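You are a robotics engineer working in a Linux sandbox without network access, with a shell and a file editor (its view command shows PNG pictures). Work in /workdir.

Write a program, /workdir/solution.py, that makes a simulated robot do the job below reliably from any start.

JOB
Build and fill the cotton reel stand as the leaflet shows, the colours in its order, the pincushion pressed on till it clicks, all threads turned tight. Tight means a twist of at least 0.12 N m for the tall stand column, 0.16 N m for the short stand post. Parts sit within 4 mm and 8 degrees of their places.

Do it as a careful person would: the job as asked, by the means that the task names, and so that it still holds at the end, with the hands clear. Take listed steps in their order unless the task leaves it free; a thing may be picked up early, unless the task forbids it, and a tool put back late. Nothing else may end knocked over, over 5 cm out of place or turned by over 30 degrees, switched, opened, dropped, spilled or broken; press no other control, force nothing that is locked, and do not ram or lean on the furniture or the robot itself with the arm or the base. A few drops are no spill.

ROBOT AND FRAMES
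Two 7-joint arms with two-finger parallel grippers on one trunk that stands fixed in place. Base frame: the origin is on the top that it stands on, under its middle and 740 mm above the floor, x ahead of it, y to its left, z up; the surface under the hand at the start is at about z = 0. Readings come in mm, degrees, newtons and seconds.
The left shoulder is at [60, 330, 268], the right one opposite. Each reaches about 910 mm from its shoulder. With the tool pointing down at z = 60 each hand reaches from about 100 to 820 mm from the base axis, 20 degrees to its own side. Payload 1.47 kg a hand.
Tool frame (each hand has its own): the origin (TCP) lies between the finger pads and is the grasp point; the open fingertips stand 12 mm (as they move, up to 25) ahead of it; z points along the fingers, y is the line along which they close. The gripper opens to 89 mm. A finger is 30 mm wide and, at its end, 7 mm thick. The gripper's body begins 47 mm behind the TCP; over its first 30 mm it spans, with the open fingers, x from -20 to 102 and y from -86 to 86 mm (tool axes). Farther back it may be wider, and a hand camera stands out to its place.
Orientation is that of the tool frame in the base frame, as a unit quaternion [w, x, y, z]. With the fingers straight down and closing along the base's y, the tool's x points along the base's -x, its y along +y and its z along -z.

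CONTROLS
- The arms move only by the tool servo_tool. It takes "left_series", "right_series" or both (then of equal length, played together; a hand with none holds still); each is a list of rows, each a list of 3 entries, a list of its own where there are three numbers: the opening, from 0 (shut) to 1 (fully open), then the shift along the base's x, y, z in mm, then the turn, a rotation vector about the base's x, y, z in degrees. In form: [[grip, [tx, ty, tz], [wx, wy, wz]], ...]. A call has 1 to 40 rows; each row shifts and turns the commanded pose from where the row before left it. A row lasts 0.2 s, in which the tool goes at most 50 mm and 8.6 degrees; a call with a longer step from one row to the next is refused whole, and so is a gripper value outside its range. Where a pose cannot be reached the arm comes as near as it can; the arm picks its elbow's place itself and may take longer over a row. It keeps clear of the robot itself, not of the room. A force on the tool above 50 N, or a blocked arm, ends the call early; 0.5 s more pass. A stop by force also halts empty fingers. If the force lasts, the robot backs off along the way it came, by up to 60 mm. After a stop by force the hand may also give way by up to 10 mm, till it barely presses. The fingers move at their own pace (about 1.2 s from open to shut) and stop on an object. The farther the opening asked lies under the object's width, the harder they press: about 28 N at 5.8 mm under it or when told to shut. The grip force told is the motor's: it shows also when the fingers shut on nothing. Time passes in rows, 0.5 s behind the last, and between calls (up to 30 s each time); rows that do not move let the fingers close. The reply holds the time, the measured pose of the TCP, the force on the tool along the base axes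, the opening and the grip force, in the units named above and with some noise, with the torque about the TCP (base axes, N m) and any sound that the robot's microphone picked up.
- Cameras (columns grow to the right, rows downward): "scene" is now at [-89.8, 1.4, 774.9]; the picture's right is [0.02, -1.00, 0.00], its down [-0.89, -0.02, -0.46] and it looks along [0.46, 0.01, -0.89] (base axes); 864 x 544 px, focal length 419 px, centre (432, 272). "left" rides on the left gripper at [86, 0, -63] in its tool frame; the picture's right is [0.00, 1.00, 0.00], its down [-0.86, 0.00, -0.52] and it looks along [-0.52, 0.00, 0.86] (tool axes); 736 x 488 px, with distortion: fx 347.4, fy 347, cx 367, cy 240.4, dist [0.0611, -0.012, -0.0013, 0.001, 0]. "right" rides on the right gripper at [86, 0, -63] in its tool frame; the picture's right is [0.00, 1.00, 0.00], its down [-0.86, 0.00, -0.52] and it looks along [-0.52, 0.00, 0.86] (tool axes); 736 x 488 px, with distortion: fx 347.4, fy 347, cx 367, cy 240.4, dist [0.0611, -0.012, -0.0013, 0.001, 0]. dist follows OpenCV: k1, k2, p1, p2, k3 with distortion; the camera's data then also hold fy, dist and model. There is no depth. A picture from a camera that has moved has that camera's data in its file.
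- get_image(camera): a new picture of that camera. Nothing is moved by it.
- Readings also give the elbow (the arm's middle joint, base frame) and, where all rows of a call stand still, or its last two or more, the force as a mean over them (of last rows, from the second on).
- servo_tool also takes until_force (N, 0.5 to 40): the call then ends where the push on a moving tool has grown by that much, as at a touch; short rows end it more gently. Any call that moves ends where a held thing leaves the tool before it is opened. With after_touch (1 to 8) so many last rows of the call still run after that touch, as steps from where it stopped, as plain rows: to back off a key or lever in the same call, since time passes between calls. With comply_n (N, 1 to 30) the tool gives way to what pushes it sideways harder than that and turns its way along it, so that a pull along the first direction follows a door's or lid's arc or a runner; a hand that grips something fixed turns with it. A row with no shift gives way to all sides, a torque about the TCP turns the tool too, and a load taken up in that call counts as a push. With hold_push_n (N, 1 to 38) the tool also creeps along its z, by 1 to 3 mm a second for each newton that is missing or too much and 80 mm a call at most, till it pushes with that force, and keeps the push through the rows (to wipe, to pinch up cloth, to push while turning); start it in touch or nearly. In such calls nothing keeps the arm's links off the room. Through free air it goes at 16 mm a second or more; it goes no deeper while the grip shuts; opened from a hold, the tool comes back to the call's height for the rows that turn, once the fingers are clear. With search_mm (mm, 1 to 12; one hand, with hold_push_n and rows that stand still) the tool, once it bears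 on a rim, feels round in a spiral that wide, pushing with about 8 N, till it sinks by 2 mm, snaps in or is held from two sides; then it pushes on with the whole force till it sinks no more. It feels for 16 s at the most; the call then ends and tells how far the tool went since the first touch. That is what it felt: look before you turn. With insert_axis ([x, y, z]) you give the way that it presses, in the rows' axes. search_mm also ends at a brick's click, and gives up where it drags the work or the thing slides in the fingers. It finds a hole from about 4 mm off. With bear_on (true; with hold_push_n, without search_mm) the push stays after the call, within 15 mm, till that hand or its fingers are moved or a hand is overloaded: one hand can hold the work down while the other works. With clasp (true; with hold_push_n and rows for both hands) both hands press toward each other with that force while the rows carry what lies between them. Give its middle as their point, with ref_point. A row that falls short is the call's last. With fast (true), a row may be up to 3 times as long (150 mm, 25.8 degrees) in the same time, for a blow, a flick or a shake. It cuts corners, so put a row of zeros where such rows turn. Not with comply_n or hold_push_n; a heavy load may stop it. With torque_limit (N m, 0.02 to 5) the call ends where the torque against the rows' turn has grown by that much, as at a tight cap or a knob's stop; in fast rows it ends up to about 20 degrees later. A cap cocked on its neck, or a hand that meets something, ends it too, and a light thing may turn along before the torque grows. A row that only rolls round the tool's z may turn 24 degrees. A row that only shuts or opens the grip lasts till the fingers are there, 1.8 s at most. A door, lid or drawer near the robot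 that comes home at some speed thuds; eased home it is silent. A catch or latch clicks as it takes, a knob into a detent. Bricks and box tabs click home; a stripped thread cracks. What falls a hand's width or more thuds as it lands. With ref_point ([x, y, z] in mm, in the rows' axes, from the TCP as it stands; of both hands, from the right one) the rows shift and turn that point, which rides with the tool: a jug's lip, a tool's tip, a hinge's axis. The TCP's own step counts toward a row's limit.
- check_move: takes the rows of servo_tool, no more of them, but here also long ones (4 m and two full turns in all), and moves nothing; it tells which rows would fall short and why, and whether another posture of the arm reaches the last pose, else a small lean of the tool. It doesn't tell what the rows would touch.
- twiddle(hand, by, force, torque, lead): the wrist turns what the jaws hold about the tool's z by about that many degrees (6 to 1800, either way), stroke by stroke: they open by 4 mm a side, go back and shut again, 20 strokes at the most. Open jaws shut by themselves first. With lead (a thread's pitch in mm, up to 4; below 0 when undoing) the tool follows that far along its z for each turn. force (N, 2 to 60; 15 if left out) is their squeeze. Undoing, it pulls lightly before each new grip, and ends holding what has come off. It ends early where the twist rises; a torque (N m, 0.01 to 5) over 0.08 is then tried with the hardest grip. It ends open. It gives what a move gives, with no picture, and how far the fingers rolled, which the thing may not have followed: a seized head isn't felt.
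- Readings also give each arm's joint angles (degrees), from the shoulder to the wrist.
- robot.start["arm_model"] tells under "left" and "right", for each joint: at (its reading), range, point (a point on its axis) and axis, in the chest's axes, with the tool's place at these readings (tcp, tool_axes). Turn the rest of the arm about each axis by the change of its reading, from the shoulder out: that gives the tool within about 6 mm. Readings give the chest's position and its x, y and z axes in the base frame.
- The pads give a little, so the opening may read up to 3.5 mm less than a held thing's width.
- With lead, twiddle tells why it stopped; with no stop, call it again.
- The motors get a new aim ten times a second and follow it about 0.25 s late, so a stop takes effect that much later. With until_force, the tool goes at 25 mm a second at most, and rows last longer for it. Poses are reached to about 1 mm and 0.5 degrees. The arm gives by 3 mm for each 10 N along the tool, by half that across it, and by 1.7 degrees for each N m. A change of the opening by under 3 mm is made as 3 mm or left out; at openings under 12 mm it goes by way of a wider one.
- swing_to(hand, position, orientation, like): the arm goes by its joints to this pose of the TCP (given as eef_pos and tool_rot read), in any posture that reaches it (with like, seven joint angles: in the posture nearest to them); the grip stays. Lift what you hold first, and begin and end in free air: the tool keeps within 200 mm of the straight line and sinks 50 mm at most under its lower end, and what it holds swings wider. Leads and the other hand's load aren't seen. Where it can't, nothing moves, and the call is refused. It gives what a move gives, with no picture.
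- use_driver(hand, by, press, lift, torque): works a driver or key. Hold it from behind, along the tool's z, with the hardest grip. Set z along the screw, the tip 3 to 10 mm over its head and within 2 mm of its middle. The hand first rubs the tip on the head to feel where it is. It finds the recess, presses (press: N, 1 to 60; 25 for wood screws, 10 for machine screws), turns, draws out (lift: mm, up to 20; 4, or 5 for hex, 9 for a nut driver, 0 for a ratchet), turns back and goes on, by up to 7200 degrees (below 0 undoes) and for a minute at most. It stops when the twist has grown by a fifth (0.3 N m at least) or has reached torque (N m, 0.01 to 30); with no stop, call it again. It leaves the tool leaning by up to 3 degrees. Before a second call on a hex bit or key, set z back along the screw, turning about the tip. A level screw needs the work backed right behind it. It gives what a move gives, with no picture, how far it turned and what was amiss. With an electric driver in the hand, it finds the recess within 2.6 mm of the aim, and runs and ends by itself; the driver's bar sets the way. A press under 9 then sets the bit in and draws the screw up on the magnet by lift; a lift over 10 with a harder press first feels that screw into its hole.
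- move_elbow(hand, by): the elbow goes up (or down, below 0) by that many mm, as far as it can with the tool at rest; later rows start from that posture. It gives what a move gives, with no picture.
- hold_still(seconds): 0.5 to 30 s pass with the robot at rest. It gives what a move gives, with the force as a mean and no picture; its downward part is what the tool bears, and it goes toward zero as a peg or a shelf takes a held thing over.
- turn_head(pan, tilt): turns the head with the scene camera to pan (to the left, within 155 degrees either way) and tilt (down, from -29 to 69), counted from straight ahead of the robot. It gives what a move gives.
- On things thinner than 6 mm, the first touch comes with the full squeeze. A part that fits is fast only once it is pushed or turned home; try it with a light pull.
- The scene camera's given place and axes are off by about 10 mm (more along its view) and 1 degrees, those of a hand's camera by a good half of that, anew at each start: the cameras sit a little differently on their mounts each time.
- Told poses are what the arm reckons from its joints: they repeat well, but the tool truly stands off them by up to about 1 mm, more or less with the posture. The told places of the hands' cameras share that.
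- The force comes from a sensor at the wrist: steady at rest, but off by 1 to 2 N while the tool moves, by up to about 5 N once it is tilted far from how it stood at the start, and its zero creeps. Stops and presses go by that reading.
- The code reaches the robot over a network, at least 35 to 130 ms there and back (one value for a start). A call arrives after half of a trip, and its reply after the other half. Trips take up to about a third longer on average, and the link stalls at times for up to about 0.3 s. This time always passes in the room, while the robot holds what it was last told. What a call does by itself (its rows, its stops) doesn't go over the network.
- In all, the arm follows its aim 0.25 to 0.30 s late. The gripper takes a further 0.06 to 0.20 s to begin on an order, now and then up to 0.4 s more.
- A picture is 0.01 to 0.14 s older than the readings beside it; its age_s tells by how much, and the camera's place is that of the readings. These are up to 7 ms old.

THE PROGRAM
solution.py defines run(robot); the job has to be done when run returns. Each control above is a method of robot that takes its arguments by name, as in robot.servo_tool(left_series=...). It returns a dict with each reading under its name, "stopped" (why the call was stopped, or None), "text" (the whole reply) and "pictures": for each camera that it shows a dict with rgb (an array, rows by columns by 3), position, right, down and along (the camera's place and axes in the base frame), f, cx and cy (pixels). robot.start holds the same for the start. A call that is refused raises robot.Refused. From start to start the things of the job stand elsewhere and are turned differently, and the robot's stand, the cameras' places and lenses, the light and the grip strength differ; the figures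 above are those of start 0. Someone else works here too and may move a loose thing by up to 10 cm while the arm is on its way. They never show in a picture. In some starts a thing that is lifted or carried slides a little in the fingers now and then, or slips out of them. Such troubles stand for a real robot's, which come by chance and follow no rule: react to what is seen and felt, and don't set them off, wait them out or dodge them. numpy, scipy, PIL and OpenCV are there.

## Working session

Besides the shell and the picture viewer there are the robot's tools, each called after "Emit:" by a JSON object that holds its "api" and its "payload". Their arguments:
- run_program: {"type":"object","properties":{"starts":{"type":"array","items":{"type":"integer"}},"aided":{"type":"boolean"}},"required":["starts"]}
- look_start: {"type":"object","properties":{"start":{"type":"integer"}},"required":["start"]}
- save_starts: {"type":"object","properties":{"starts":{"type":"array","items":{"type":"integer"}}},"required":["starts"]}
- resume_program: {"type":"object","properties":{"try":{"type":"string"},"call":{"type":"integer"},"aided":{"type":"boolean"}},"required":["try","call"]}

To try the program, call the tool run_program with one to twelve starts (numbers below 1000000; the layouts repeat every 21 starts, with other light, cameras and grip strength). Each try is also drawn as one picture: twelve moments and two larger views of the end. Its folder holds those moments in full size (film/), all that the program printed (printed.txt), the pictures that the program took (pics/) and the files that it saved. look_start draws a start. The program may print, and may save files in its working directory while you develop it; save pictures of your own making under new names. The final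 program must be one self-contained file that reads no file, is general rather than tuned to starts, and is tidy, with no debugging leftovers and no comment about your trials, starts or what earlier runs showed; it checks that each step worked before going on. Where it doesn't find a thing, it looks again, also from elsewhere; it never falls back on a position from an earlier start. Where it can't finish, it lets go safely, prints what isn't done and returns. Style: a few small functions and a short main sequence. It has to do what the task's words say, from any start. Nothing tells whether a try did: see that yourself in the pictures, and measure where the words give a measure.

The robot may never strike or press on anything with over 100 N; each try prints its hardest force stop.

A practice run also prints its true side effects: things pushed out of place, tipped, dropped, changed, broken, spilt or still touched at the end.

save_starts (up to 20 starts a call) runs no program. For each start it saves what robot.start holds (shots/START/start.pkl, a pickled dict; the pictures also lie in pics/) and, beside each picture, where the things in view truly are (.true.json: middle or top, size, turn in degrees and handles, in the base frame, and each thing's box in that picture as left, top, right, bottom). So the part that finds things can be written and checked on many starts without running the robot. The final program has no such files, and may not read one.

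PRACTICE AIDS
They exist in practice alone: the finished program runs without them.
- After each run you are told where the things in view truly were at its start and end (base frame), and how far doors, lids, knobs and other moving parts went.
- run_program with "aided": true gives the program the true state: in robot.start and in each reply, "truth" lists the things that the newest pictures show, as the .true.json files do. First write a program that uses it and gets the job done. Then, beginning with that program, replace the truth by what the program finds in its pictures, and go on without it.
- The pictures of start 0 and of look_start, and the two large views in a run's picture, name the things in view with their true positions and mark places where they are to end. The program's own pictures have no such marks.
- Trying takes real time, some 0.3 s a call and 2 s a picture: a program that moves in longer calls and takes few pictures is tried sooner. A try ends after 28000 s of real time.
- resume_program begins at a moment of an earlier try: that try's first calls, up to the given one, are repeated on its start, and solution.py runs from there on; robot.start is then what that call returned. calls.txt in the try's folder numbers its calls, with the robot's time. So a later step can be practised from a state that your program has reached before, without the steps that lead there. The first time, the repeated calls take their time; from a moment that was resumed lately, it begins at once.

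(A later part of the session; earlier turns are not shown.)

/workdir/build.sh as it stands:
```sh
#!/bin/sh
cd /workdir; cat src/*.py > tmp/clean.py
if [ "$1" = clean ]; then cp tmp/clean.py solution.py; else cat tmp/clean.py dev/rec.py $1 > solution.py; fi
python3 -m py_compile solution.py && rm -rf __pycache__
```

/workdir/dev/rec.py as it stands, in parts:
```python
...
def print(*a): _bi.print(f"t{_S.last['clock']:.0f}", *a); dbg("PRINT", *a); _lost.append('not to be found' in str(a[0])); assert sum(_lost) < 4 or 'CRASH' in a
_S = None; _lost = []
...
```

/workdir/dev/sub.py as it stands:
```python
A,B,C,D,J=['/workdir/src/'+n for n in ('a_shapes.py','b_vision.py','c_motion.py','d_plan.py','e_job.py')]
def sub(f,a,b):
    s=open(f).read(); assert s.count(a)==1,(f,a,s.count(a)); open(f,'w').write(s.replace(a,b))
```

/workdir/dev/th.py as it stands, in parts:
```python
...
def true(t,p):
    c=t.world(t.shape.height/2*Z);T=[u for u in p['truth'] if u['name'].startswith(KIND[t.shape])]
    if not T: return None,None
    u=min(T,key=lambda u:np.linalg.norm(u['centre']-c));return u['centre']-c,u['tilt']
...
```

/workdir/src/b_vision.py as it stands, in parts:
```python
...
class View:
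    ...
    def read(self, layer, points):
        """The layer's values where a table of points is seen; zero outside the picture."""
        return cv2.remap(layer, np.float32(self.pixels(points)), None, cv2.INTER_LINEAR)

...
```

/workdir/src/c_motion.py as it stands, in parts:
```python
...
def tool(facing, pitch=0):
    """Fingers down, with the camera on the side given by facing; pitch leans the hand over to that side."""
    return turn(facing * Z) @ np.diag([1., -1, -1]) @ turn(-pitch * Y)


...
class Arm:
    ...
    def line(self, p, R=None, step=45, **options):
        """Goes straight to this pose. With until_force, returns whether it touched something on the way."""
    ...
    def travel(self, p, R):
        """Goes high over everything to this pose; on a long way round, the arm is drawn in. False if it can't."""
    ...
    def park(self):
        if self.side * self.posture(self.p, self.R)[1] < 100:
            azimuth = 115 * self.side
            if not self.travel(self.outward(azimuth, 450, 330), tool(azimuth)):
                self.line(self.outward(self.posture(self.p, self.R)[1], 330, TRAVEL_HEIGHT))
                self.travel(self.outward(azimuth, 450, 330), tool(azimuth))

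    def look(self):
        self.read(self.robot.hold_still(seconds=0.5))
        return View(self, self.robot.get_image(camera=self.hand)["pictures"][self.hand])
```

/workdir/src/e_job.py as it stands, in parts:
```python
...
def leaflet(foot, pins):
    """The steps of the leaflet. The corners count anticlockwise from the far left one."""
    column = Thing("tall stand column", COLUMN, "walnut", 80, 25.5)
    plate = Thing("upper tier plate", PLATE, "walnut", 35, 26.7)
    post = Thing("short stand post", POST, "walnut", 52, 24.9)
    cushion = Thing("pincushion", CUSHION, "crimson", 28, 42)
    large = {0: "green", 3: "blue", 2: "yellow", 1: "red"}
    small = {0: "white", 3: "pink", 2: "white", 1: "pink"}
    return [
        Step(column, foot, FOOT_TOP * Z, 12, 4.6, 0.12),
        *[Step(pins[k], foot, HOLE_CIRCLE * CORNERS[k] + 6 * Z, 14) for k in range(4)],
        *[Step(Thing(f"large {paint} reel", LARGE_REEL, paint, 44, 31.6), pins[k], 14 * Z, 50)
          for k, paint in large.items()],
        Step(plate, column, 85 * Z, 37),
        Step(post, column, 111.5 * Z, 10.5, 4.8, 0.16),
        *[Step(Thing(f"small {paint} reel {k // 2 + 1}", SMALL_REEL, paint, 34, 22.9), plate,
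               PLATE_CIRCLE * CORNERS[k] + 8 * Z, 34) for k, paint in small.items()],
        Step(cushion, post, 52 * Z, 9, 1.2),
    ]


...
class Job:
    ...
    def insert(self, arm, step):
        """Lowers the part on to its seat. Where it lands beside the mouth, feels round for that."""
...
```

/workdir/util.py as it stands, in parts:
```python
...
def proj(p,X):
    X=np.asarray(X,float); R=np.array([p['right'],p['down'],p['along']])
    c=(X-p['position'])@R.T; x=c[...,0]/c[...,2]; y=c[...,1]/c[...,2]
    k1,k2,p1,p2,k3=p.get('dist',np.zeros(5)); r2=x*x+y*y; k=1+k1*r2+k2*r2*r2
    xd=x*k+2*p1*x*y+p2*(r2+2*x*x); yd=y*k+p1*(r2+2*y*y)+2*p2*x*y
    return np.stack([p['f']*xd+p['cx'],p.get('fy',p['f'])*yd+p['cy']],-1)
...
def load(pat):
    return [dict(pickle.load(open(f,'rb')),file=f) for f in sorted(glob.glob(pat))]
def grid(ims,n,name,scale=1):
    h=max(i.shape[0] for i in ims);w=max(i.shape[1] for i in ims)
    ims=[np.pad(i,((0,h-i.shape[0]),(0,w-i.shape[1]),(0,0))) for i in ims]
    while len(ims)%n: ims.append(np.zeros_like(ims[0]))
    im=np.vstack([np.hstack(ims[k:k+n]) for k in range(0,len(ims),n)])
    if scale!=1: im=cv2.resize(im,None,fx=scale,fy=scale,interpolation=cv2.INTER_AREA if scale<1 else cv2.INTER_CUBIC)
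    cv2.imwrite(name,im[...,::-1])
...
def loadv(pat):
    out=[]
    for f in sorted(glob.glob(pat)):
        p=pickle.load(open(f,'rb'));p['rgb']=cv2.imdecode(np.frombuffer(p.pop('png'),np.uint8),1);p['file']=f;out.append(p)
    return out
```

View /workdir/runs/042_start60/film.png

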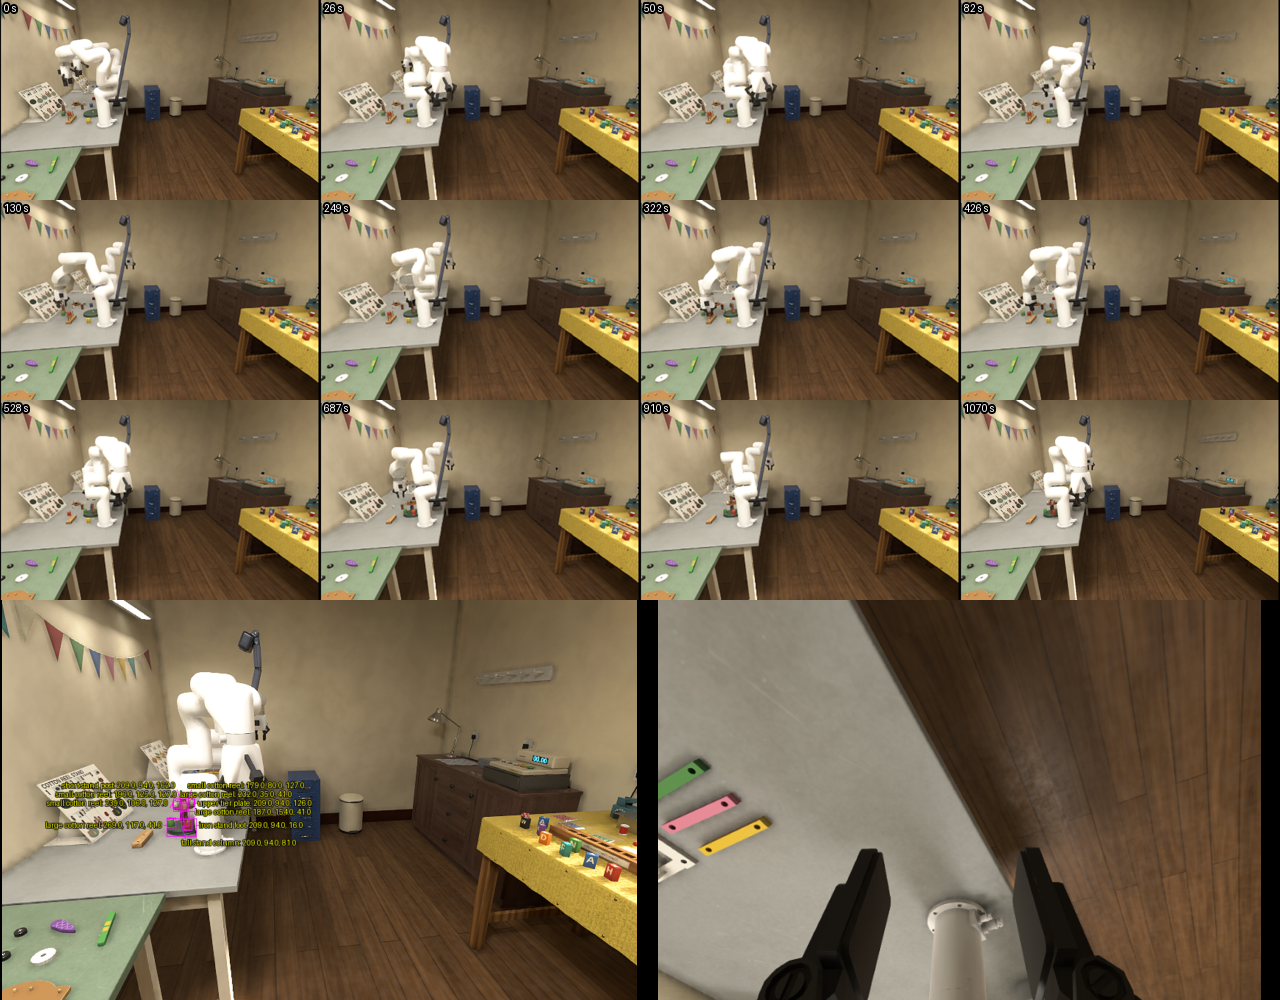

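```bash
cd /workdir && ls tmp | head -80; ls shots | head -30
```

```text
1.txt
2.txt
a.jpg
a.png
b.png
cal0.pkl
cal1.pkl
cal2.pkl
clean.py
f1.txt
f2.txt
f25.png
f35.png
heldcases.pkl
m0.jpg
m12.jpg
m16.jpg
m4.jpg
m8.jpg
o1.txt
o2.txt
res.py
src_019
src_022
src_039
src_v0
tp1.txt
tp2.txt
tv1.txt
tv2.txt
0
1
10
11
12
13
14
15
16
17
18
19
2
3
4
5
6
7
8
9
```

```bash
cd /workdir && cat > dev/leaf.py <<'EOF'
import sys; sys.path.insert(0,'/workdir/dev'); sys.path.insert(0,'/workdir')
from util import *
best=[]
for d in ('042_start60','042_start66','042_start63'):
    b=None
    for f in sorted(glob.glob(f'/workdir/runs/{d}/v*.pkl')):
        p=pickle.load(open(f,'rb'))
        for u in p.get('truth') or []:
            if 'leaflet' in u['name']:
                c=np.array(u['centre'],float); px=proj(p,c); dist=np.linalg.norm(c-p['position'])
                if (c-p['position'])@p['along']>0 and 120<px[0]<620 and 80<px[1]<400 and (b is None or dist<b[0]): b=(dist,f,u)
    print(d,b)
    if b: best.append(loadv(b[1])[0]['rgb'])
if best: grid(best,2,'/workdir/tmp/a.png')
EOF
python3 dev/leaf.py; ls start0/pics
```

```text
042_start60 None
042_start66 None
042_start63 None
000_left.json
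000_left.png
000_right.json
000_right.png
000_scene.json
000_scene.png
```

View /workdir/start0/pics/000_scene.png

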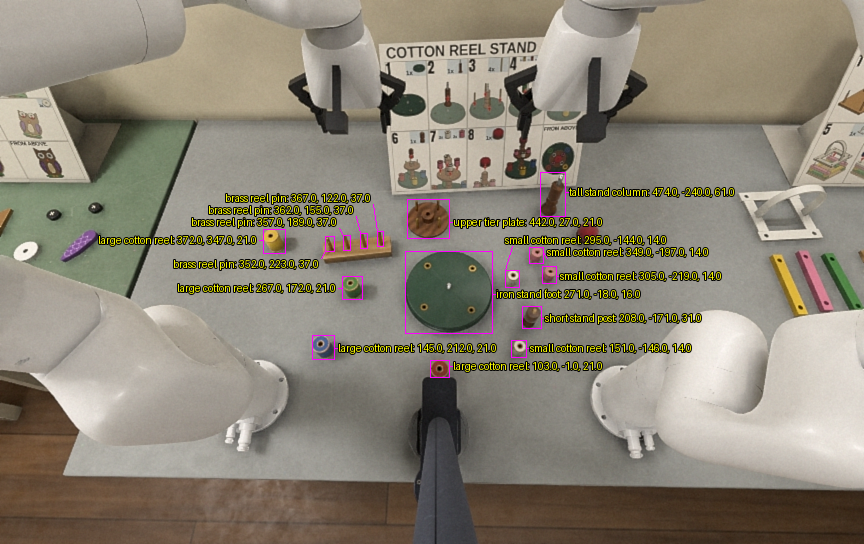

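```bash
cd /workdir && cat > dev/e19.py <<'EOF'

def experiment(robot):
    job = Job(robot); _S.job = job
    arm = job.arms[1]
    arm.travel(np.array([215., 10, 370]), tool(180, 0)) 
    pics = []
    arm.travel(np.array([230., 60, 350]), tool(0, 0)); arm.line(np.array([190., 94, 330]), tool(0, 0)); 
    pics.append(robot.get_image(camera='right')['pictures']['right']['rgb'])
    arm.line(np.array([400., 20, 330]), tool(0, -45)); arm.line(np.array([480., 0, 230]), tool(0, -85))
    pics.append(robot.get_image(camera='right')['pictures']['right']['rgb'])
    pics.append(robot.get_image(camera='scene')['pictures']['scene']['rgb'])
    for k, p in enumerate(pics): cv2.imwrite(f'own{k}.png', p[..., ::-1])
EOF
./build.sh dev/e19.py; tail -1 runs/042_start60/calls.txt; grep -o "leaflet middle [^;]*" -r runs/*/printed.txt | head -3; python3 -c "
import json,glob
for f in glob.glob('/workdir/shots/18/pics/*true.json'):
    for u in json.load(open(f)):
        if 'leaf' in str(u): print(f,u)"; ls runs | head -8; ls runs/001*/pics | head -20
```

```text
610 1069.9 s swing_to
002_start1
003_start0
004_start0
005_start0
006_start0
007_start0
008_start0
009_start0ls: cannot access 'runs/001*/pics': No such file or directory
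```

```bash
cd /workdir && cat > dev/e19.py <<'EOF'

def experiment(robot):
    job = Job(robot); _S.job = job
    arm = job.arms[1]; job.arms[0].park()
    arm.travel(np.array([430., -190, 330]), tool(0, -30)); arm.line(np.array([500., -155, 290]), tool(0, -70))
    for k, p in enumerate(([530., -155, 230], [540., -240, 190])):
        arm.line(np.array(p), tool(0, -85 + 10 * k)); arm.look()
EOF
./build.sh dev/e19.py
```

```text
(no output)
```

Emit:
{"api": "run_program", "payload": {"starts": [66], "aided": true}}

```text
start 66: the program ran to its end; ended at 20 s after 10 calls; force stops 0; side effects: none; picture: runs/043_start66/film.png
truly, at the start (base frame, mm): iron stand foot middle [278.0, -120.0, 16.0], turned -90.0 degrees; brass reel pin middle [344.0, 64.0, 37.0], turned 79.0 degrees; brass reel pin middle [338.0, 30.0, 37.0], turned 79.0 degrees; large cotton reel middle [265.0, 12.0, 21.0], turned 71.0 degrees; large cotton reel middle [441.0, 38.0, 21.0], turned -145.0 degrees; large cotton reel middle [262.0, 137.0, 21.0], turned 147.0 degrees; upper tier plate middle [458.0, -135.0, 21.0], turned -91.0 degrees; small cotton reel middle [321.0, -297.0, 14.0], turned 1.0 degrees; small cotton reel middle [468.0, -265.0, 14.0], turned 122.0 degrees; small cotton reel middle [368.0, -243.0, 14.0], turned -41.0 degrees; tall stand column middle [275.0, -374.0, 61.0], turned 107.0 degrees; short stand post middle [58.0, -156.0, 31.0], turned 27.0 degrees; pincushion middle [383.0, -328.0, 18.0], turned -174.0 degrees; reel stand leaflet middle [645.0, -155.0, 133.0], turned -90.0 degrees; pin block middle [347.0, 80.0, 11.0], turned -101.0 degrees
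truly, at the end (base frame, mm): iron stand foot middle [278.0, -120.0, 16.0], turned -90.0 degrees; large cotton reel middle [265.0, 12.0, 21.0], turned 71.0 degrees; large cotton reel middle [441.0, 38.0, 21.0], turned -145.0 degrees; large cotton reel middle [262.0, 137.0, 21.0], turned 147.0 degrees; upper tier plate middle [458.0, -135.0, 21.0], turned -91.0 degrees; small cotton reel middle [321.0, -297.0, 14.0], turned 1.0 degrees; small cotton reel middle [468.0, -265.0, 14.0], turned 122.0 degrees; tall stand column middle [275.0, -374.0, 61.0], turned 107.0 degrees; short stand post middle [58.0, -156.0, 31.0], turned 27.0 degrees; pincushion middle [383.0, -328.0, 18.0], turned -174.0 degrees; reel stand leaflet middle [645.0, -155.0, 133.0], turned -90.0 degrees; pin block middle [347.0, 80.0, 11.0], turned -101.0 degrees
```

```bash
cd /workdir && python3 - <<'EOF'
import sys; sys.path.insert(0,'/workdir/dev'); sys.path.insert(0,'/workdir')
from util import *
a=loadv('/workdir/runs/043_start66/v*.pkl'); fs=sorted(glob.glob('/workdir/runs/042_start66/v*.pkl'))
b=[loadv(f)[0] for f in (fs[-1],fs[-3])]
for p in b: print(p['position'],p['right'],p['down'])
grid([p['rgb'] for p in a+b],2,'/workdir/tmp/a.png')
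EOF
```

```text
[337.1 -58.5 359.5] [ 0.712  -0.7022  0.0023] [-0.6031 -0.6099  0.514 ]
[338.3 -58.7 341.7] [ 0.7122 -0.7019  0.0071] [-0.6022 -0.6058  0.5199]
```

View /workdir/tmp/a.png

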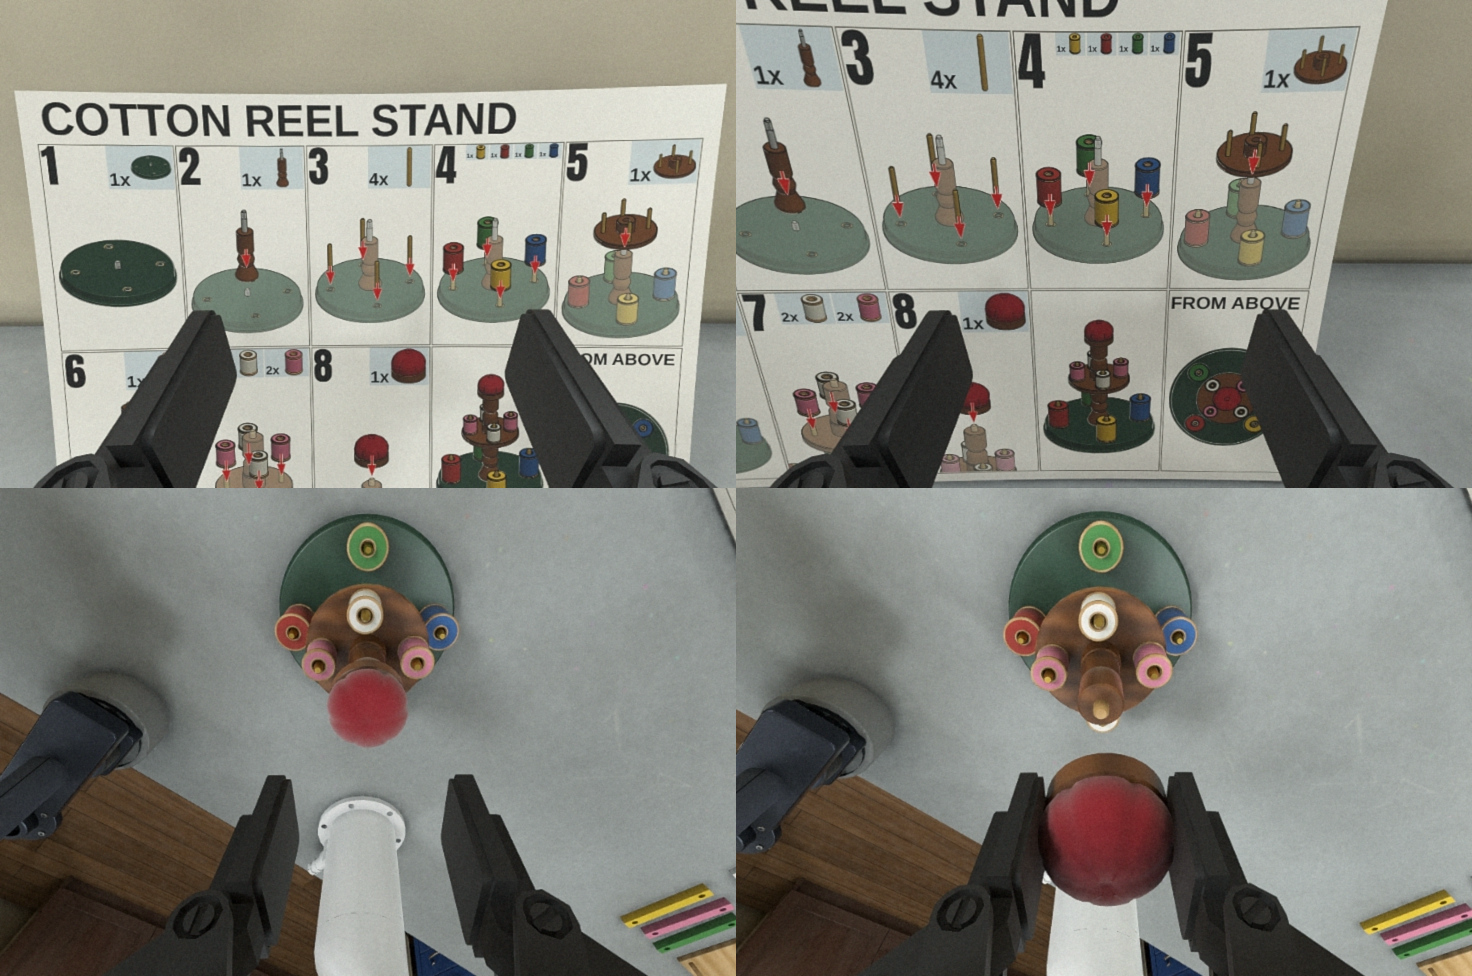

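```bash
cd /workdir && python3 - <<'EOF'
exec(open('/workdir/dev/sub.py').read())
sub(J,'''    large = {0: "green", 3: "blue", 2: "yellow", 1: "red"}
    small = {0: "white", 3: "pink", 2: "white", 1: "pink"}
''','''    large = {2: "yellow", 1: "red", 0: "green", 3: "blue"}
    small = {0: "white", 2: "white", 1: "pink", 3: "pink"}
''')
EOF
./build.sh
```

```text
(no output)
```

Emit:
{"api": "run_program", "payload": {"starts": [68,69,70,71,72,73,74,75], "aided": true}}

```text
start 68: the program ran to its end; ended at 966 s after 578 calls; force stops 0; side effects: none; picture: runs/044_start68/film.png
truly, at the start (base frame, mm): iron stand foot middle [303.0, -129.0, 16.0], turned -99.0 degrees; brass reel pin middle [383.0, 109.0, 37.0], turned 67.0 degrees; brass reel pin middle [370.0, 77.0, 37.0], turned 67.0 degrees; brass reel pin middle [357.0, 46.0, 37.0], turned 67.0 degrees; brass reel pin middle [343.0, 15.0, 37.0], turned 67.0 degrees; large cotton reel middle [272.0, 155.0, 21.0], turned 37.0 degrees; large cotton reel middle [307.0, 221.0, 21.0], turned -141.0 degrees; large cotton reel middle [262.0, 11.0, 21.0], turned 177.0 degrees; large cotton reel middle [133.0, 89.0, 21.0], turned 90.0 degrees; upper tier plate middle [441.0, -318.0, 21.0], turned 175.0 degrees; small cotton reel middle [75.0, -102.0, 14.0], turned -68.0 degrees; small cotton reel middle [54.0, -201.0, 14.0], turned 158.0 degrees; small cotton reel middle [266.0, -296.0, 14.0], turned 51.0 degrees; small cotton reel middle [444.0, -399.0, 14.0], turned 133.0 degrees; tall stand column middle [293.0, -424.0, 61.0], turned 95.0 degrees; short stand post middle [136.0, -163.0, 31.0], turned -112.0 degrees
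truly, at the end (base frame, mm): iron stand foot middle [303.0, -130.0, 16.0], turned -99.0 degrees; brass reel pin middle [340.0, -181.0, 38.0], turned -9.0 degrees; brass reel pin middle [266.0, -78.0, 38.0], turned 96.0 degrees; brass reel pin middle [355.0, -92.0, 38.0], turned 5.0 degrees; large cotton reel middle [340.0, -181.0, 41.0], turned -46.0 degrees; large cotton reel middle [355.0, -93.0, 41.0], turned -105.0 degrees; large cotton reel middle [266.0, -78.0, 41.0], turned 153.0 degrees; large cotton reel middle [251.0, -167.0, 41.0], turned 81.0 degrees; upper tier plate middle [303.0, -130.0, 126.0], turned 173.0 degrees; small cotton reel middle [283.0, -103.0, 127.0], turned -18.0 degrees; small cotton reel middle [278.0, -150.0, 127.0], turned -60.0 degrees; small cotton reel middle [324.0, -156.0, 127.0], turned 57.0 degrees; small cotton reel middle [329.0, -110.0, 127.0], turned -117.0 degrees; tall stand column middle [303.0, -130.0, 81.0], turned 146.0 degrees; short stand post middle [303.0, -130.0, 162.0], turned -153.0 degrees; pincushion middle [303.0, -130.0, 202.0], turned -4.0 degrees
t966 the stand is built

start 69: the program ran to its end; ended at 1049 s after 605 calls; force stops 0; side effects: none; picture: runs/044_start69/film.png
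truly, at the start (base frame, mm): iron stand foot middle [261.0, -18.0, 16.0], turned -90.0 degrees; brass reel pin middle [305.0, 254.0, 37.0], turned 76.0 degrees; brass reel pin middle [297.0, 221.0, 37.0], turned 76.0 degrees; brass reel pin middle [289.0, 188.0, 37.0], turned 76.0 degrees; brass reel pin middle [280.0, 155.0, 37.0], turned 76.0 degrees; large cotton reel middle [427.0, 55.0, 21.0], turned -13.0 degrees; large cotton reel middle [469.0, 200.0, 21.0], turned -31.0 degrees; large cotton reel middle [157.0, 216.0, 21.0], turned -2.0 degrees; upper tier plate middle [430.0, -33.0, 21.0], turned 80.0 degrees; small cotton reel middle [476.0, -231.0, 14.0], turned -170.0 degrees; small cotton reel middle [355.0, -169.0, 14.0], turned 150.0 degrees; tall stand column middle [97.0, -164.0, 61.0], turned 48.0 degrees; short stand post middle [320.0, -238.0, 31.0], turned -76.0 degrees; pincushion middle [432.0, -172.0, 18.0], turned -156.0 degrees; reel stand leaflet middle [630.0, -105.0, 133.0], turned -95.0 degrees; pin block middle [293.0, 205.0, 11.0], turned -104.0 degrees
truly, at the end (base frame, mm): iron stand foot middle [261.0, -18.0, 16.0], turned -90.0 degrees; brass reel pin middle [306.0, -64.0, 38.0], turned 15.0 degrees; brass reel pin middle [216.0, -64.0, 38.0], turned 80.0 degrees; brass reel pin middle [215.0, 26.0, 38.0], turned 90.0 degrees; large cotton reel middle [307.0, -63.0, 41.0], turned -80.0 degrees; large cotton reel middle [306.0, 26.0, 41.0], turned -73.0 degrees; large cotton reel middle [215.0, 26.0, 41.0], turned 30.0 degrees; large cotton reel middle [216.0, -65.0, 41.0], turned -31.0 degrees; upper tier plate middle [260.0, -19.0, 126.0], turned 92.0 degrees; small cotton reel middle [282.0, 6.0, 127.0], turned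 85.0 degrees; small cotton reel middle [236.0, 3.0, 127.0], turned 21.0 degrees; small cotton reel middle [238.0, -44.0, 127.0], turned 92.0 degrees; tall stand column middle [261.0, -18.0, 81.0], turned 34.0 degrees; short stand post middle [261.0, -18.0, 162.0], turned -51.0 degrees; pincushion middle [261.0, -18.0, 202.0], turned -140.0 degrees
t613 the large blue reel was not where it had been
t1049 the stand is built

start 70: the program ran to its end; ended at 606 s after 339 calls; force stops 0; side effects: none; picture: runs/044_start70/film.png
truly, at the start (base frame, mm): iron stand foot middle [241.0, 34.0, 16.0], turned -91.0 degrees; brass reel pin middle [326.0, 287.0, 37.0], turned 81.0 degrees; brass reel pin middle [321.0, 253.0, 37.0], turned 81.0 degrees; brass reel pin middle [316.0, 220.0, 37.0], turned 81.0 degrees; brass reel pin middle [311.0, 186.0, 37.0], turned 81.0 degrees; large cotton reel middle [403.0, 254.0, 21.0], turned 91.0 degrees; large cotton reel middle [211.0, 267.0, 21.0], turned 174.0 degrees; upper tier plate middle [410.0, -3.0, 21.0], turned -80.0 degrees; small cotton reel middle [361.0, -231.0, 14.0], turned 95.0 degrees; small cotton reel middle [443.0, -151.0, 14.0], turned 156.0 degrees; small cotton reel middle [363.0, -345.0, 14.0], turned 111.0 degrees; small cotton reel middle [378.0, -113.0, 14.0], turned -44.0 degrees; pincushion middle [245.0, -156.0, 18.0], turned 3.0 degrees; reel stand leaflet middle [596.0, 46.0, 133.0], turned -91.0 degrees; pin block middle [319.0, 236.0, 11.0], turned -99.0 degrees
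truly, at the end (base frame, mm): iron stand foot middle [241.0, 34.0, 16.0], turned -91.0 degrees; brass reel pin middle [285.0, -12.0, 38.0], turned -19.0 degrees; brass reel pin middle [195.0, -11.0, 38.0], turned 59.0 degrees; brass reel pin middle [197.0, 79.0, 38.0], turned 89.0 degrees; brass reel pin middle [287.0, 78.0, 38.0], turned 59.0 degrees; large cotton reel middle [127.0, 192.0, 21.0], turned -175.0 degrees; large cotton reel middle [403.0, 254.0, 21.0], turned 91.0 degrees; large cotton reel middle [95.0, 188.0, 16.0], turned 11.0 degrees; large cotton reel middle [195.0, -10.0, 41.0], turned 114.0 degrees; upper tier plate middle [410.0, -3.0, 21.0], turned -80.0 degrees; small cotton reel middle [361.0, -231.0, 14.0], turned 95.0 degrees; small cotton reel middle [443.0, -151.0, 14.0], turned 156.0 degrees; small cotton reel middle [378.0, -113.0, 14.0], turned -44.0 degrees; tall stand column middle [241.0, 34.0, 81.0], turned -113.0 degrees; short stand post middle [93.0, 7.0, 31.0], turned 84.0 degrees; pincushion middle [245.0, -156.0, 18.0], turned 3.0 degrees
t495 the large red reel slipped out of the fingers
t570 no hand can get at the large red reel
t570 no hand can get at the large red reel
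t570 no hand can get at the large red reel
t570 no hand can get at the large red reel
t570 no hand can get at the large red reel
t570 no hand can get at the large red reel
t570 no hand can get at the large red reel
t606 not done: large red reel, large green reel, large blue reel, upper tier plate, short stand post, small white reel 1, small white reel 2, small pink reel 1, small pink reel 2, pincushion

start 71: the program ran to its end; ended at 1108 s after 596 calls; force stops 0; side effects: none; picture: runs/044_start71/film.png
truly, at the start (base frame, mm): iron stand foot middle [306.0, -26.0, 16.0], turned -107.0 degrees; brass reel pin middle [407.0, 257.0, 37.0], turned 99.0 degrees; brass reel pin middle [412.0, 224.0, 37.0], turned 99.0 degrees; brass reel pin middle [418.0, 190.0, 37.0], turned 99.0 degrees; brass reel pin middle [423.0, 157.0, 37.0], turned 99.0 degrees; large cotton reel middle [253.0, 206.0, 21.0], turned 34.0 degrees; large cotton reel middle [311.0, 276.0, 21.0], turned -125.0 degrees; large cotton reel middle [191.0, 155.0, 21.0], turned -28.0 degrees; large cotton reel middle [67.0, 181.0, 21.0], turned 14.0 degrees; upper tier plate middle [437.0, -217.0, 21.0], turned 61.0 degrees; small cotton reel middle [314.0, 143.0, 14.0], turned 50.0 degrees; small cotton reel middle [182.0, -187.0, 14.0], turned -83.0 degrees; small cotton reel middle [116.0, -100.0, 14.0], turned 58.0 degrees; tall stand column middle [461.0, 41.0, 61.0], turned 6.0 degrees; short stand post middle [510.0, -62.0, 31.0], turned -70.0 degrees; reel stand leaflet middle [642.0, -88.0, 133.0], turned -90.0 degrees
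truly, at the end (base frame, mm): iron stand foot middle [306.0, -26.0, 16.0], turned -107.0 degrees; brass reel pin middle [363.0, 4.0, 38.0], turned 164.0 degrees; brass reel pin middle [250.0, -56.0, 38.0], turned -165.0 degrees; brass reel pin middle [336.0, -82.0, 38.0], turned 28.0 degrees; large cotton reel middle [336.0, -81.0, 41.0], turned 47.0 degrees; large cotton reel middle [363.0, 5.0, 41.0], turned 129.0 degrees; large cotton reel middle [277.0, 32.0, 41.0], turned -15.0 degrees; large cotton reel middle [250.0, -55.0, 41.0], turned 5.0 degrees; upper tier plate middle [306.0, -25.0, 126.0], turned 76.0 degrees; small cotton reel middle [324.0, -53.0, 127.0], turned 33.0 degrees; small cotton reel middle [335.0, -8.0, 127.0], turned -7.0 degrees; small cotton reel middle [290.0, 3.0, 127.0], turned 5.0 degrees; small cotton reel middle [279.0, -42.0, 127.0], turned 11.0 degrees; tall stand column middle [306.0, -26.0, 81.0], turned -26.0 degrees; short stand post middle [306.0, -26.0, 162.0], turned 162.0 degrees; pincushion middle [306.0, -26.0, 202.0], turned 167.0 degrees
t1108 the stand is built

start 72: the program ran to its end; ended at 1082 s after 596 calls; force stops 0; side effects: none; picture: runs/044_start72/film.png
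truly, at the start (base frame, mm): iron stand foot middle [153.0, -15.0, 16.0], turned 95.0 degrees; brass reel pin middle [381.0, 199.0, 37.0], turned 95.0 degrees; brass reel pin middle [384.0, 165.0, 37.0], turned 95.0 degrees; brass reel pin middle [386.0, 131.0, 37.0], turned 95.0 degrees; brass reel pin middle [389.0, 97.0, 37.0], turned 95.0 degrees; large cotton reel middle [270.0, 147.0, 21.0], turned 173.0 degrees; large cotton reel middle [401.0, -65.0, 21.0], turned 11.0 degrees; large cotton reel middle [344.0, -73.0, 21.0], turned 91.0 degrees; upper tier plate middle [403.0, -174.0, 21.0], turned 170.0 degrees; small cotton reel middle [328.0, 97.0, 14.0], turned -79.0 degrees; small cotton reel middle [315.0, -198.0, 14.0], turned 157.0 degrees; small cotton reel middle [500.0, -39.0, 14.0], turned -115.0 degrees; tall stand column middle [482.0, 193.0, 61.0], turned 49.0 degrees; short stand post middle [361.0, 32.0, 31.0], turned 123.0 degrees; pincushion middle [206.0, -253.0, 18.0], turned 168.0 degrees; pin block middle [385.0, 148.0, 11.0], turned -85.0 degrees
truly, at the end (base frame, mm): iron stand foot middle [152.0, -15.0, 16.0], turned 95.0 degrees; brass reel pin middle [103.0, 26.0, 38.0], turned 170.0 degrees; brass reel pin middle [111.0, -64.0, 38.0], turned 82.0 degrees; brass reel pin middle [201.0, -56.0, 38.0], turned 67.0 degrees; large cotton reel middle [201.0, -57.0, 41.0], turned 152.0 degrees; large cotton reel middle [104.0, 25.0, 41.0], turned 36.0 degrees; large cotton reel middle [112.0, -64.0, 41.0], turned 66.0 degrees; upper tier plate middle [153.0, -15.0, 126.0], turned -83.0 degrees; small cotton reel middle [127.0, 6.0, 127.0], turned 75.0 degrees; small cotton reel middle [173.0, 12.0, 127.0], turned -43.0 degrees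; small cotton reel middle [179.0, -36.0, 127.0], turned 117.0 degrees; small cotton reel middle [133.0, -41.0, 127.0], turned -68.0 degrees; tall stand column middle [152.0, -15.0, 81.0], turned 38.0 degrees; short stand post middle [152.0, -15.0, 162.0], turned 107.0 degrees
t1082 the stand is built

start 73: the program ran to its end; ended at 1026 s after 587 calls; force stops 0; side effects: none; picture: runs/044_start73/film.png
truly, at the start (base frame, mm): iron stand foot middle [316.0, 53.0, 16.0], turned -73.0 degrees; brass reel pin middle [369.0, 302.0, 37.0], turned 75.0 degrees; brass reel pin middle [360.0, 269.0, 37.0], turned 75.0 degrees; brass reel pin middle [351.0, 237.0, 37.0], turned 75.0 degrees; brass reel pin middle [343.0, 204.0, 37.0], turned 75.0 degrees; large cotton reel middle [287.0, 362.0, 21.0], turned -68.0 degrees; large cotton reel middle [176.0, 280.0, 21.0], turned 137.0 degrees; large cotton reel middle [475.0, 123.0, 21.0], turned -132.0 degrees; upper tier plate middle [465.0, 270.0, 21.0], turned 85.0 degrees; small cotton reel middle [388.0, -258.0, 14.0], turned -160.0 degrees; tall stand column middle [233.0, 212.0, 61.0], turned 125.0 degrees; short stand post middle [493.0, -24.0, 31.0], turned 72.0 degrees; pin block middle [356.0, 253.0, 11.0], turned -105.0 degrees; reel stand leaflet middle [640.0, 87.0, 133.0], turned -87.0 degrees
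truly, at the end (base frame, mm): iron stand foot middle [316.0, 53.0, 16.0], turned -73.0 degrees; brass reel pin middle [373.0, 23.0, 38.0], turned 18.0 degrees; brass reel pin middle [286.0, -3.0, 38.0], turned -74.0 degrees; brass reel pin middle [260.0, 83.0, 38.0], turned 108.0 degrees; large cotton reel middle [372.0, 22.0, 41.0], turned -81.0 degrees; large cotton reel middle [346.0, 110.0, 41.0], turned 154.0 degrees; large cotton reel middle [261.0, 83.0, 41.0], turned 82.0 degrees; large cotton reel middle [285.0, -3.0, 41.0], turned -160.0 degrees; upper tier plate middle [316.0, 54.0, 126.0], turned 108.0 degrees; small cotton reel middle [286.0, 69.0, 127.0], turned -113.0 degrees; small cotton reel middle [331.0, 83.0, 127.0], turned -5.0 degrees; small cotton reel middle [301.0, 25.0, 127.0], turned -172.0 degrees; tall stand column middle [316.0, 53.0, 81.0], turned 112.0 degrees; short stand post middle [316.0, 53.0, 162.0], turned 158.0 degrees; pincushion middle [316.0, 53.0, 202.0], turned -87.0 degrees
t1026 the stand is built

start 74: the program ran to its end; ended at 1113 s after 611 calls; force stops 0; side effects: none; picture: runs/044_start74/film.png
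truly, at the start (base frame, mm): iron stand foot middle [292.0, -7.0, 16.0], turned -90.0 degrees; brass reel pin middle [385.0, 212.0, 37.0], turned 61.0 degrees; brass reel pin middle [369.0, 182.0, 37.0], turned 61.0 degrees; brass reel pin middle [352.0, 152.0, 37.0], turned 61.0 degrees; brass reel pin middle [335.0, 123.0, 37.0], turned 61.0 degrees; large cotton reel middle [482.0, 115.0, 21.0], turned -157.0 degrees; large cotton reel middle [203.0, 268.0, 21.0], turned 92.0 degrees; large cotton reel middle [51.0, 103.0, 21.0], turned 145.0 degrees; large cotton reel middle [510.0, 251.0, 21.0], turned 25.0 degrees; upper tier plate middle [457.0, -34.0, 21.0], turned -79.0 degrees; small cotton reel middle [414.0, -171.0, 14.0], turned -85.0 degrees; tall stand column middle [261.0, -275.0, 61.0], turned 23.0 degrees; short stand post middle [355.0, -163.0, 31.0], turned 139.0 degrees; pincushion middle [375.0, -243.0, 18.0], turned -99.0 degrees; pin block middle [360.0, 167.0, 11.0], turned -119.0 degrees; reel stand leaflet middle [640.0, -32.0, 133.0], turned -89.0 degrees
truly, at the end (base frame, mm): iron stand foot middle [292.0, -7.0, 16.0], turned -90.0 degrees; brass reel pin middle [338.0, -53.0, 38.0], turned 61.0 degrees; brass reel pin middle [247.0, -53.0, 38.0], turned 75.0 degrees; brass reel pin middle [337.0, 38.0, 38.0], turned 88.0 degrees; large cotton reel middle [338.0, -52.0, 41.0], turned -111.0 degrees; large cotton reel middle [338.0, 38.0, 41.0], turned 122.0 degrees; large cotton reel middle [247.0, -54.0, 41.0], turned 69.0 degrees; upper tier plate middle [293.0, -7.0, 126.0], turned -87.0 degrees; small cotton reel middle [316.0, -30.0, 127.0], turned 52.0 degrees; small cotton reel middle [270.0, -32.0, 127.0], turned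 -131.0 degrees; small cotton reel middle [315.0, 17.0, 127.0], turned 58.0 degrees; tall stand column middle [292.0, -7.0, 81.0], turned 68.0 degrees; short stand post middle [292.0, -7.0, 162.0], turned 133.0 degrees
t1113 the stand is built

start 75: the program ran to its end; ended at 1058 s after 588 calls; force stops 0; side effects: none; picture: runs/044_start75/film.png
truly, at the start (base frame, mm): iron stand foot middle [253.0, -92.0, 16.0], turned 174.0 degrees; brass reel pin middle [406.0, 244.0, 37.0], turned 98.0 degrees; brass reel pin middle [410.0, 210.0, 37.0], turned 98.0 degrees; brass reel pin middle [415.0, 176.0, 37.0], turned 98.0 degrees; brass reel pin middle [419.0, 143.0, 37.0], turned 98.0 degrees; large cotton reel middle [493.0, 252.0, 21.0], turned 31.0 degrees; large cotton reel middle [158.0, 63.0, 21.0], turned 120.0 degrees; upper tier plate middle [436.0, -48.0, 21.0], turned -4.0 degrees; small cotton reel middle [265.0, -372.0, 14.0], turned -19.0 degrees; small cotton reel middle [399.0, -207.0, 14.0], turned 97.0 degrees; small cotton reel middle [320.0, 147.0, 14.0], turned 173.0 degrees; small cotton reel middle [365.0, -293.0, 14.0], turned -19.0 degrees; tall stand column middle [438.0, -143.0, 61.0], turned -54.0 degrees; short stand post middle [299.0, -239.0, 31.0], turned 12.0 degrees; pincushion middle [264.0, -302.0, 18.0], turned 164.0 degrees; pin block middle [413.0, 193.0, 11.0], turned -82.0 degrees
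truly, at the end (base frame, mm): iron stand foot middle [252.0, -92.0, 16.0], turned 174.0 degrees; brass reel pin middle [302.0, -52.0, 38.0], turned 55.0 degrees; brass reel pin middle [212.0, -42.0, 38.0], turned 84.0 degrees; brass reel pin middle [292.0, -141.0, 38.0], turned 98.0 degrees; large cotton reel middle [293.0, -141.0, 41.0], turned 125.0 degrees; large cotton reel middle [302.0, -53.0, 41.0], turned 68.0 degrees; large cotton reel middle [212.0, -43.0, 41.0], turned 117.0 degrees; large cotton reel middle [202.0, -131.0, 41.0], turned 114.0 degrees; upper tier plate middle [252.0, -92.0, 126.0], turned 85.0 degrees; small cotton reel middle [226.0, -112.0, 127.0], turned -74.0 degrees; small cotton reel middle [231.0, -66.0, 127.0], turned -134.0 degrees; small cotton reel middle [277.0, -70.0, 127.0], turned 35.0 degrees; tall stand column middle [252.0, -92.0, 81.0], turned -30.0 degrees; short stand post middle [252.0, -92.0, 162.0], turned 20.0 degrees; pincushion middle [252.0, -92.0, 202.0], turned -157.0 degrees
t1058 the stand is built
```

```bash
cd /workdir; python3 dev/sumlog.py 044 | sed 's/(\(HOV\|SEE\|AIM\|INS\) [a-z]* e0.[3-9][0-9]* c[-0-9.]*)//g; s/ | [LR]:[a-z0-9]* *\(| \)/ \1/g' | cut -c1-700
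```

```text
044_start68 | R:pin1 | R:pin3 | R:yelree | L:greree | R:tiepla  | R:ree1 chk | R:ree1 | R:rigpin <<the stand is built>> wall 1007 cpu 88
044_start69 | R:pin1 | R:pin3 S1 | L:yelree  | L:greree (HOV larg e0.01 c0.0) <<the large blue reel was not where it had been>> | R:tiepla  | R:ree1 | R:ree1 | R:rigpin <<the stand is built>> wall 1059 cpu 86
044_start70 REF REF REF | L:pin1 | L:pin3 | L:pin4 S1 | L:redree (SEE foot e0.0 c0.0) (SEE larg e0.0 c0.0) (SEE larg e0.1 c0.0) (SEE larg e0.08 c0.0) (SEE larg e0.08 c0.0) <<the large red reel slipped out of the fingers>> SEARCH <<no hand can get at the large red reel>> <<no hand can get at the large red reel>> <<no hand can get at the large red reel>> <<no hand can get at the large red reel>> <<no hand can get at the large red reel>> <<no hand can get at the large red reel>> <<no hand can get at the large red reel>> <<not done: large red reel, large green reel, large blue reel, upper tie>> wall 592 cpu 99
044_start71 | L:pin1 S1  | L:pin2 S1 | L:pin3 S1 | L:yelree | L:greree | R:tiepla  | R:ree1 | R:ree1 | R:rigpin <<the stand is built>> wall 1103 cpu 85
044_start72 | L:pin1 | R:pin3 S1 | L:pin4 S1 | L:redree | R:bluree (AIM held e0.56 SLID[0.5 0.7 0.3] [0. 0. 0.]) | R:stapos   | L:ree2 (AIM held e0.6 SLID[-0.4  0.3  3.2] [-0.4  0.2 -0. ]) | R:ree2 | R:rigpin (AIM held e0.61 SLID[-0.5 -0.2 -0.6] [0. 0. 0.])  <<the stand is built>> wall 1101 cpu 89
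044_start73 | L:pin1  | L:pin3 | L:pin4 S1 | L:redree | L:bluree | L:stapos  | L:ree2 | R:ree2 | R:rigpin <<the stand is built>> wall 1083 cpu 86
044_start74 | R:pin1 S1 | R:pin3 | L:yelree | L:greree | L:tiepla | R:ree1 | R:ree1 | R:rigpin <<the stand is built>> wall 1115 cpu 85
044_start75 | L:pin1 S1  | L:pin3 | R:yelree | L:greree | R:tiepla  | R:ree1  | R:ree1 | R:ree2 (AIM held e0.36) | R:rigpin <<the stand is built>> wall 1098 cpu 88
```

```bash
cd /workdir && ls && ls runs | tail -30 && wc -l src/*.py && cat dev/lg.sh && cat build.sh
```

```text
build.sh
dev
log.txt
pics
runs
shots
solution.py
src
start0
tmp
truths.pkl
util.py
033_start56
033_start58
034_start58
035_start39
036_start39
037_start39
038_start39
039_start39
040_start23
040_start39
040_start51
040_start58
041_start51
042_start59
042_start60
042_start61
042_start63
042_start64
042_start65
042_start66
042_start67
043_start66
044_start68
044_start69
044_start70
044_start71
044_start72
044_start73
044_start74
044_start75
  232 src/a_shapes.py
  347 src/b_vision.py
  128 src/c_motion.py
   85 src/d_plan.py
  388 src/e_job.py
 1180 total
#!/bin/bash
# lg.sh RUNDIR [from-pattern] : condensed log
grep -v " swing \| image " /workdir/runs/$1/log.txt | awk -v p="${2:-SURVEY}" '$0~p{f=1} f' | grep -v "servo . .* w 88.9 *$" | grep -v "servo . \[.* \(2[34][0-9]\|3[0-9][0-9]\)\.[0-9 ]\] f" | cut -c1-170
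#!/bin/sh
cd /workdir; cat src/*.py > tmp/clean.py
if [ "$1" = clean ]; then cp tmp/clean.py solution.py; else cat tmp/clean.py dev/rec.py $1 > solution.py; fi
python3 -m py_compile solution.py && rm -rf __pycache__
```

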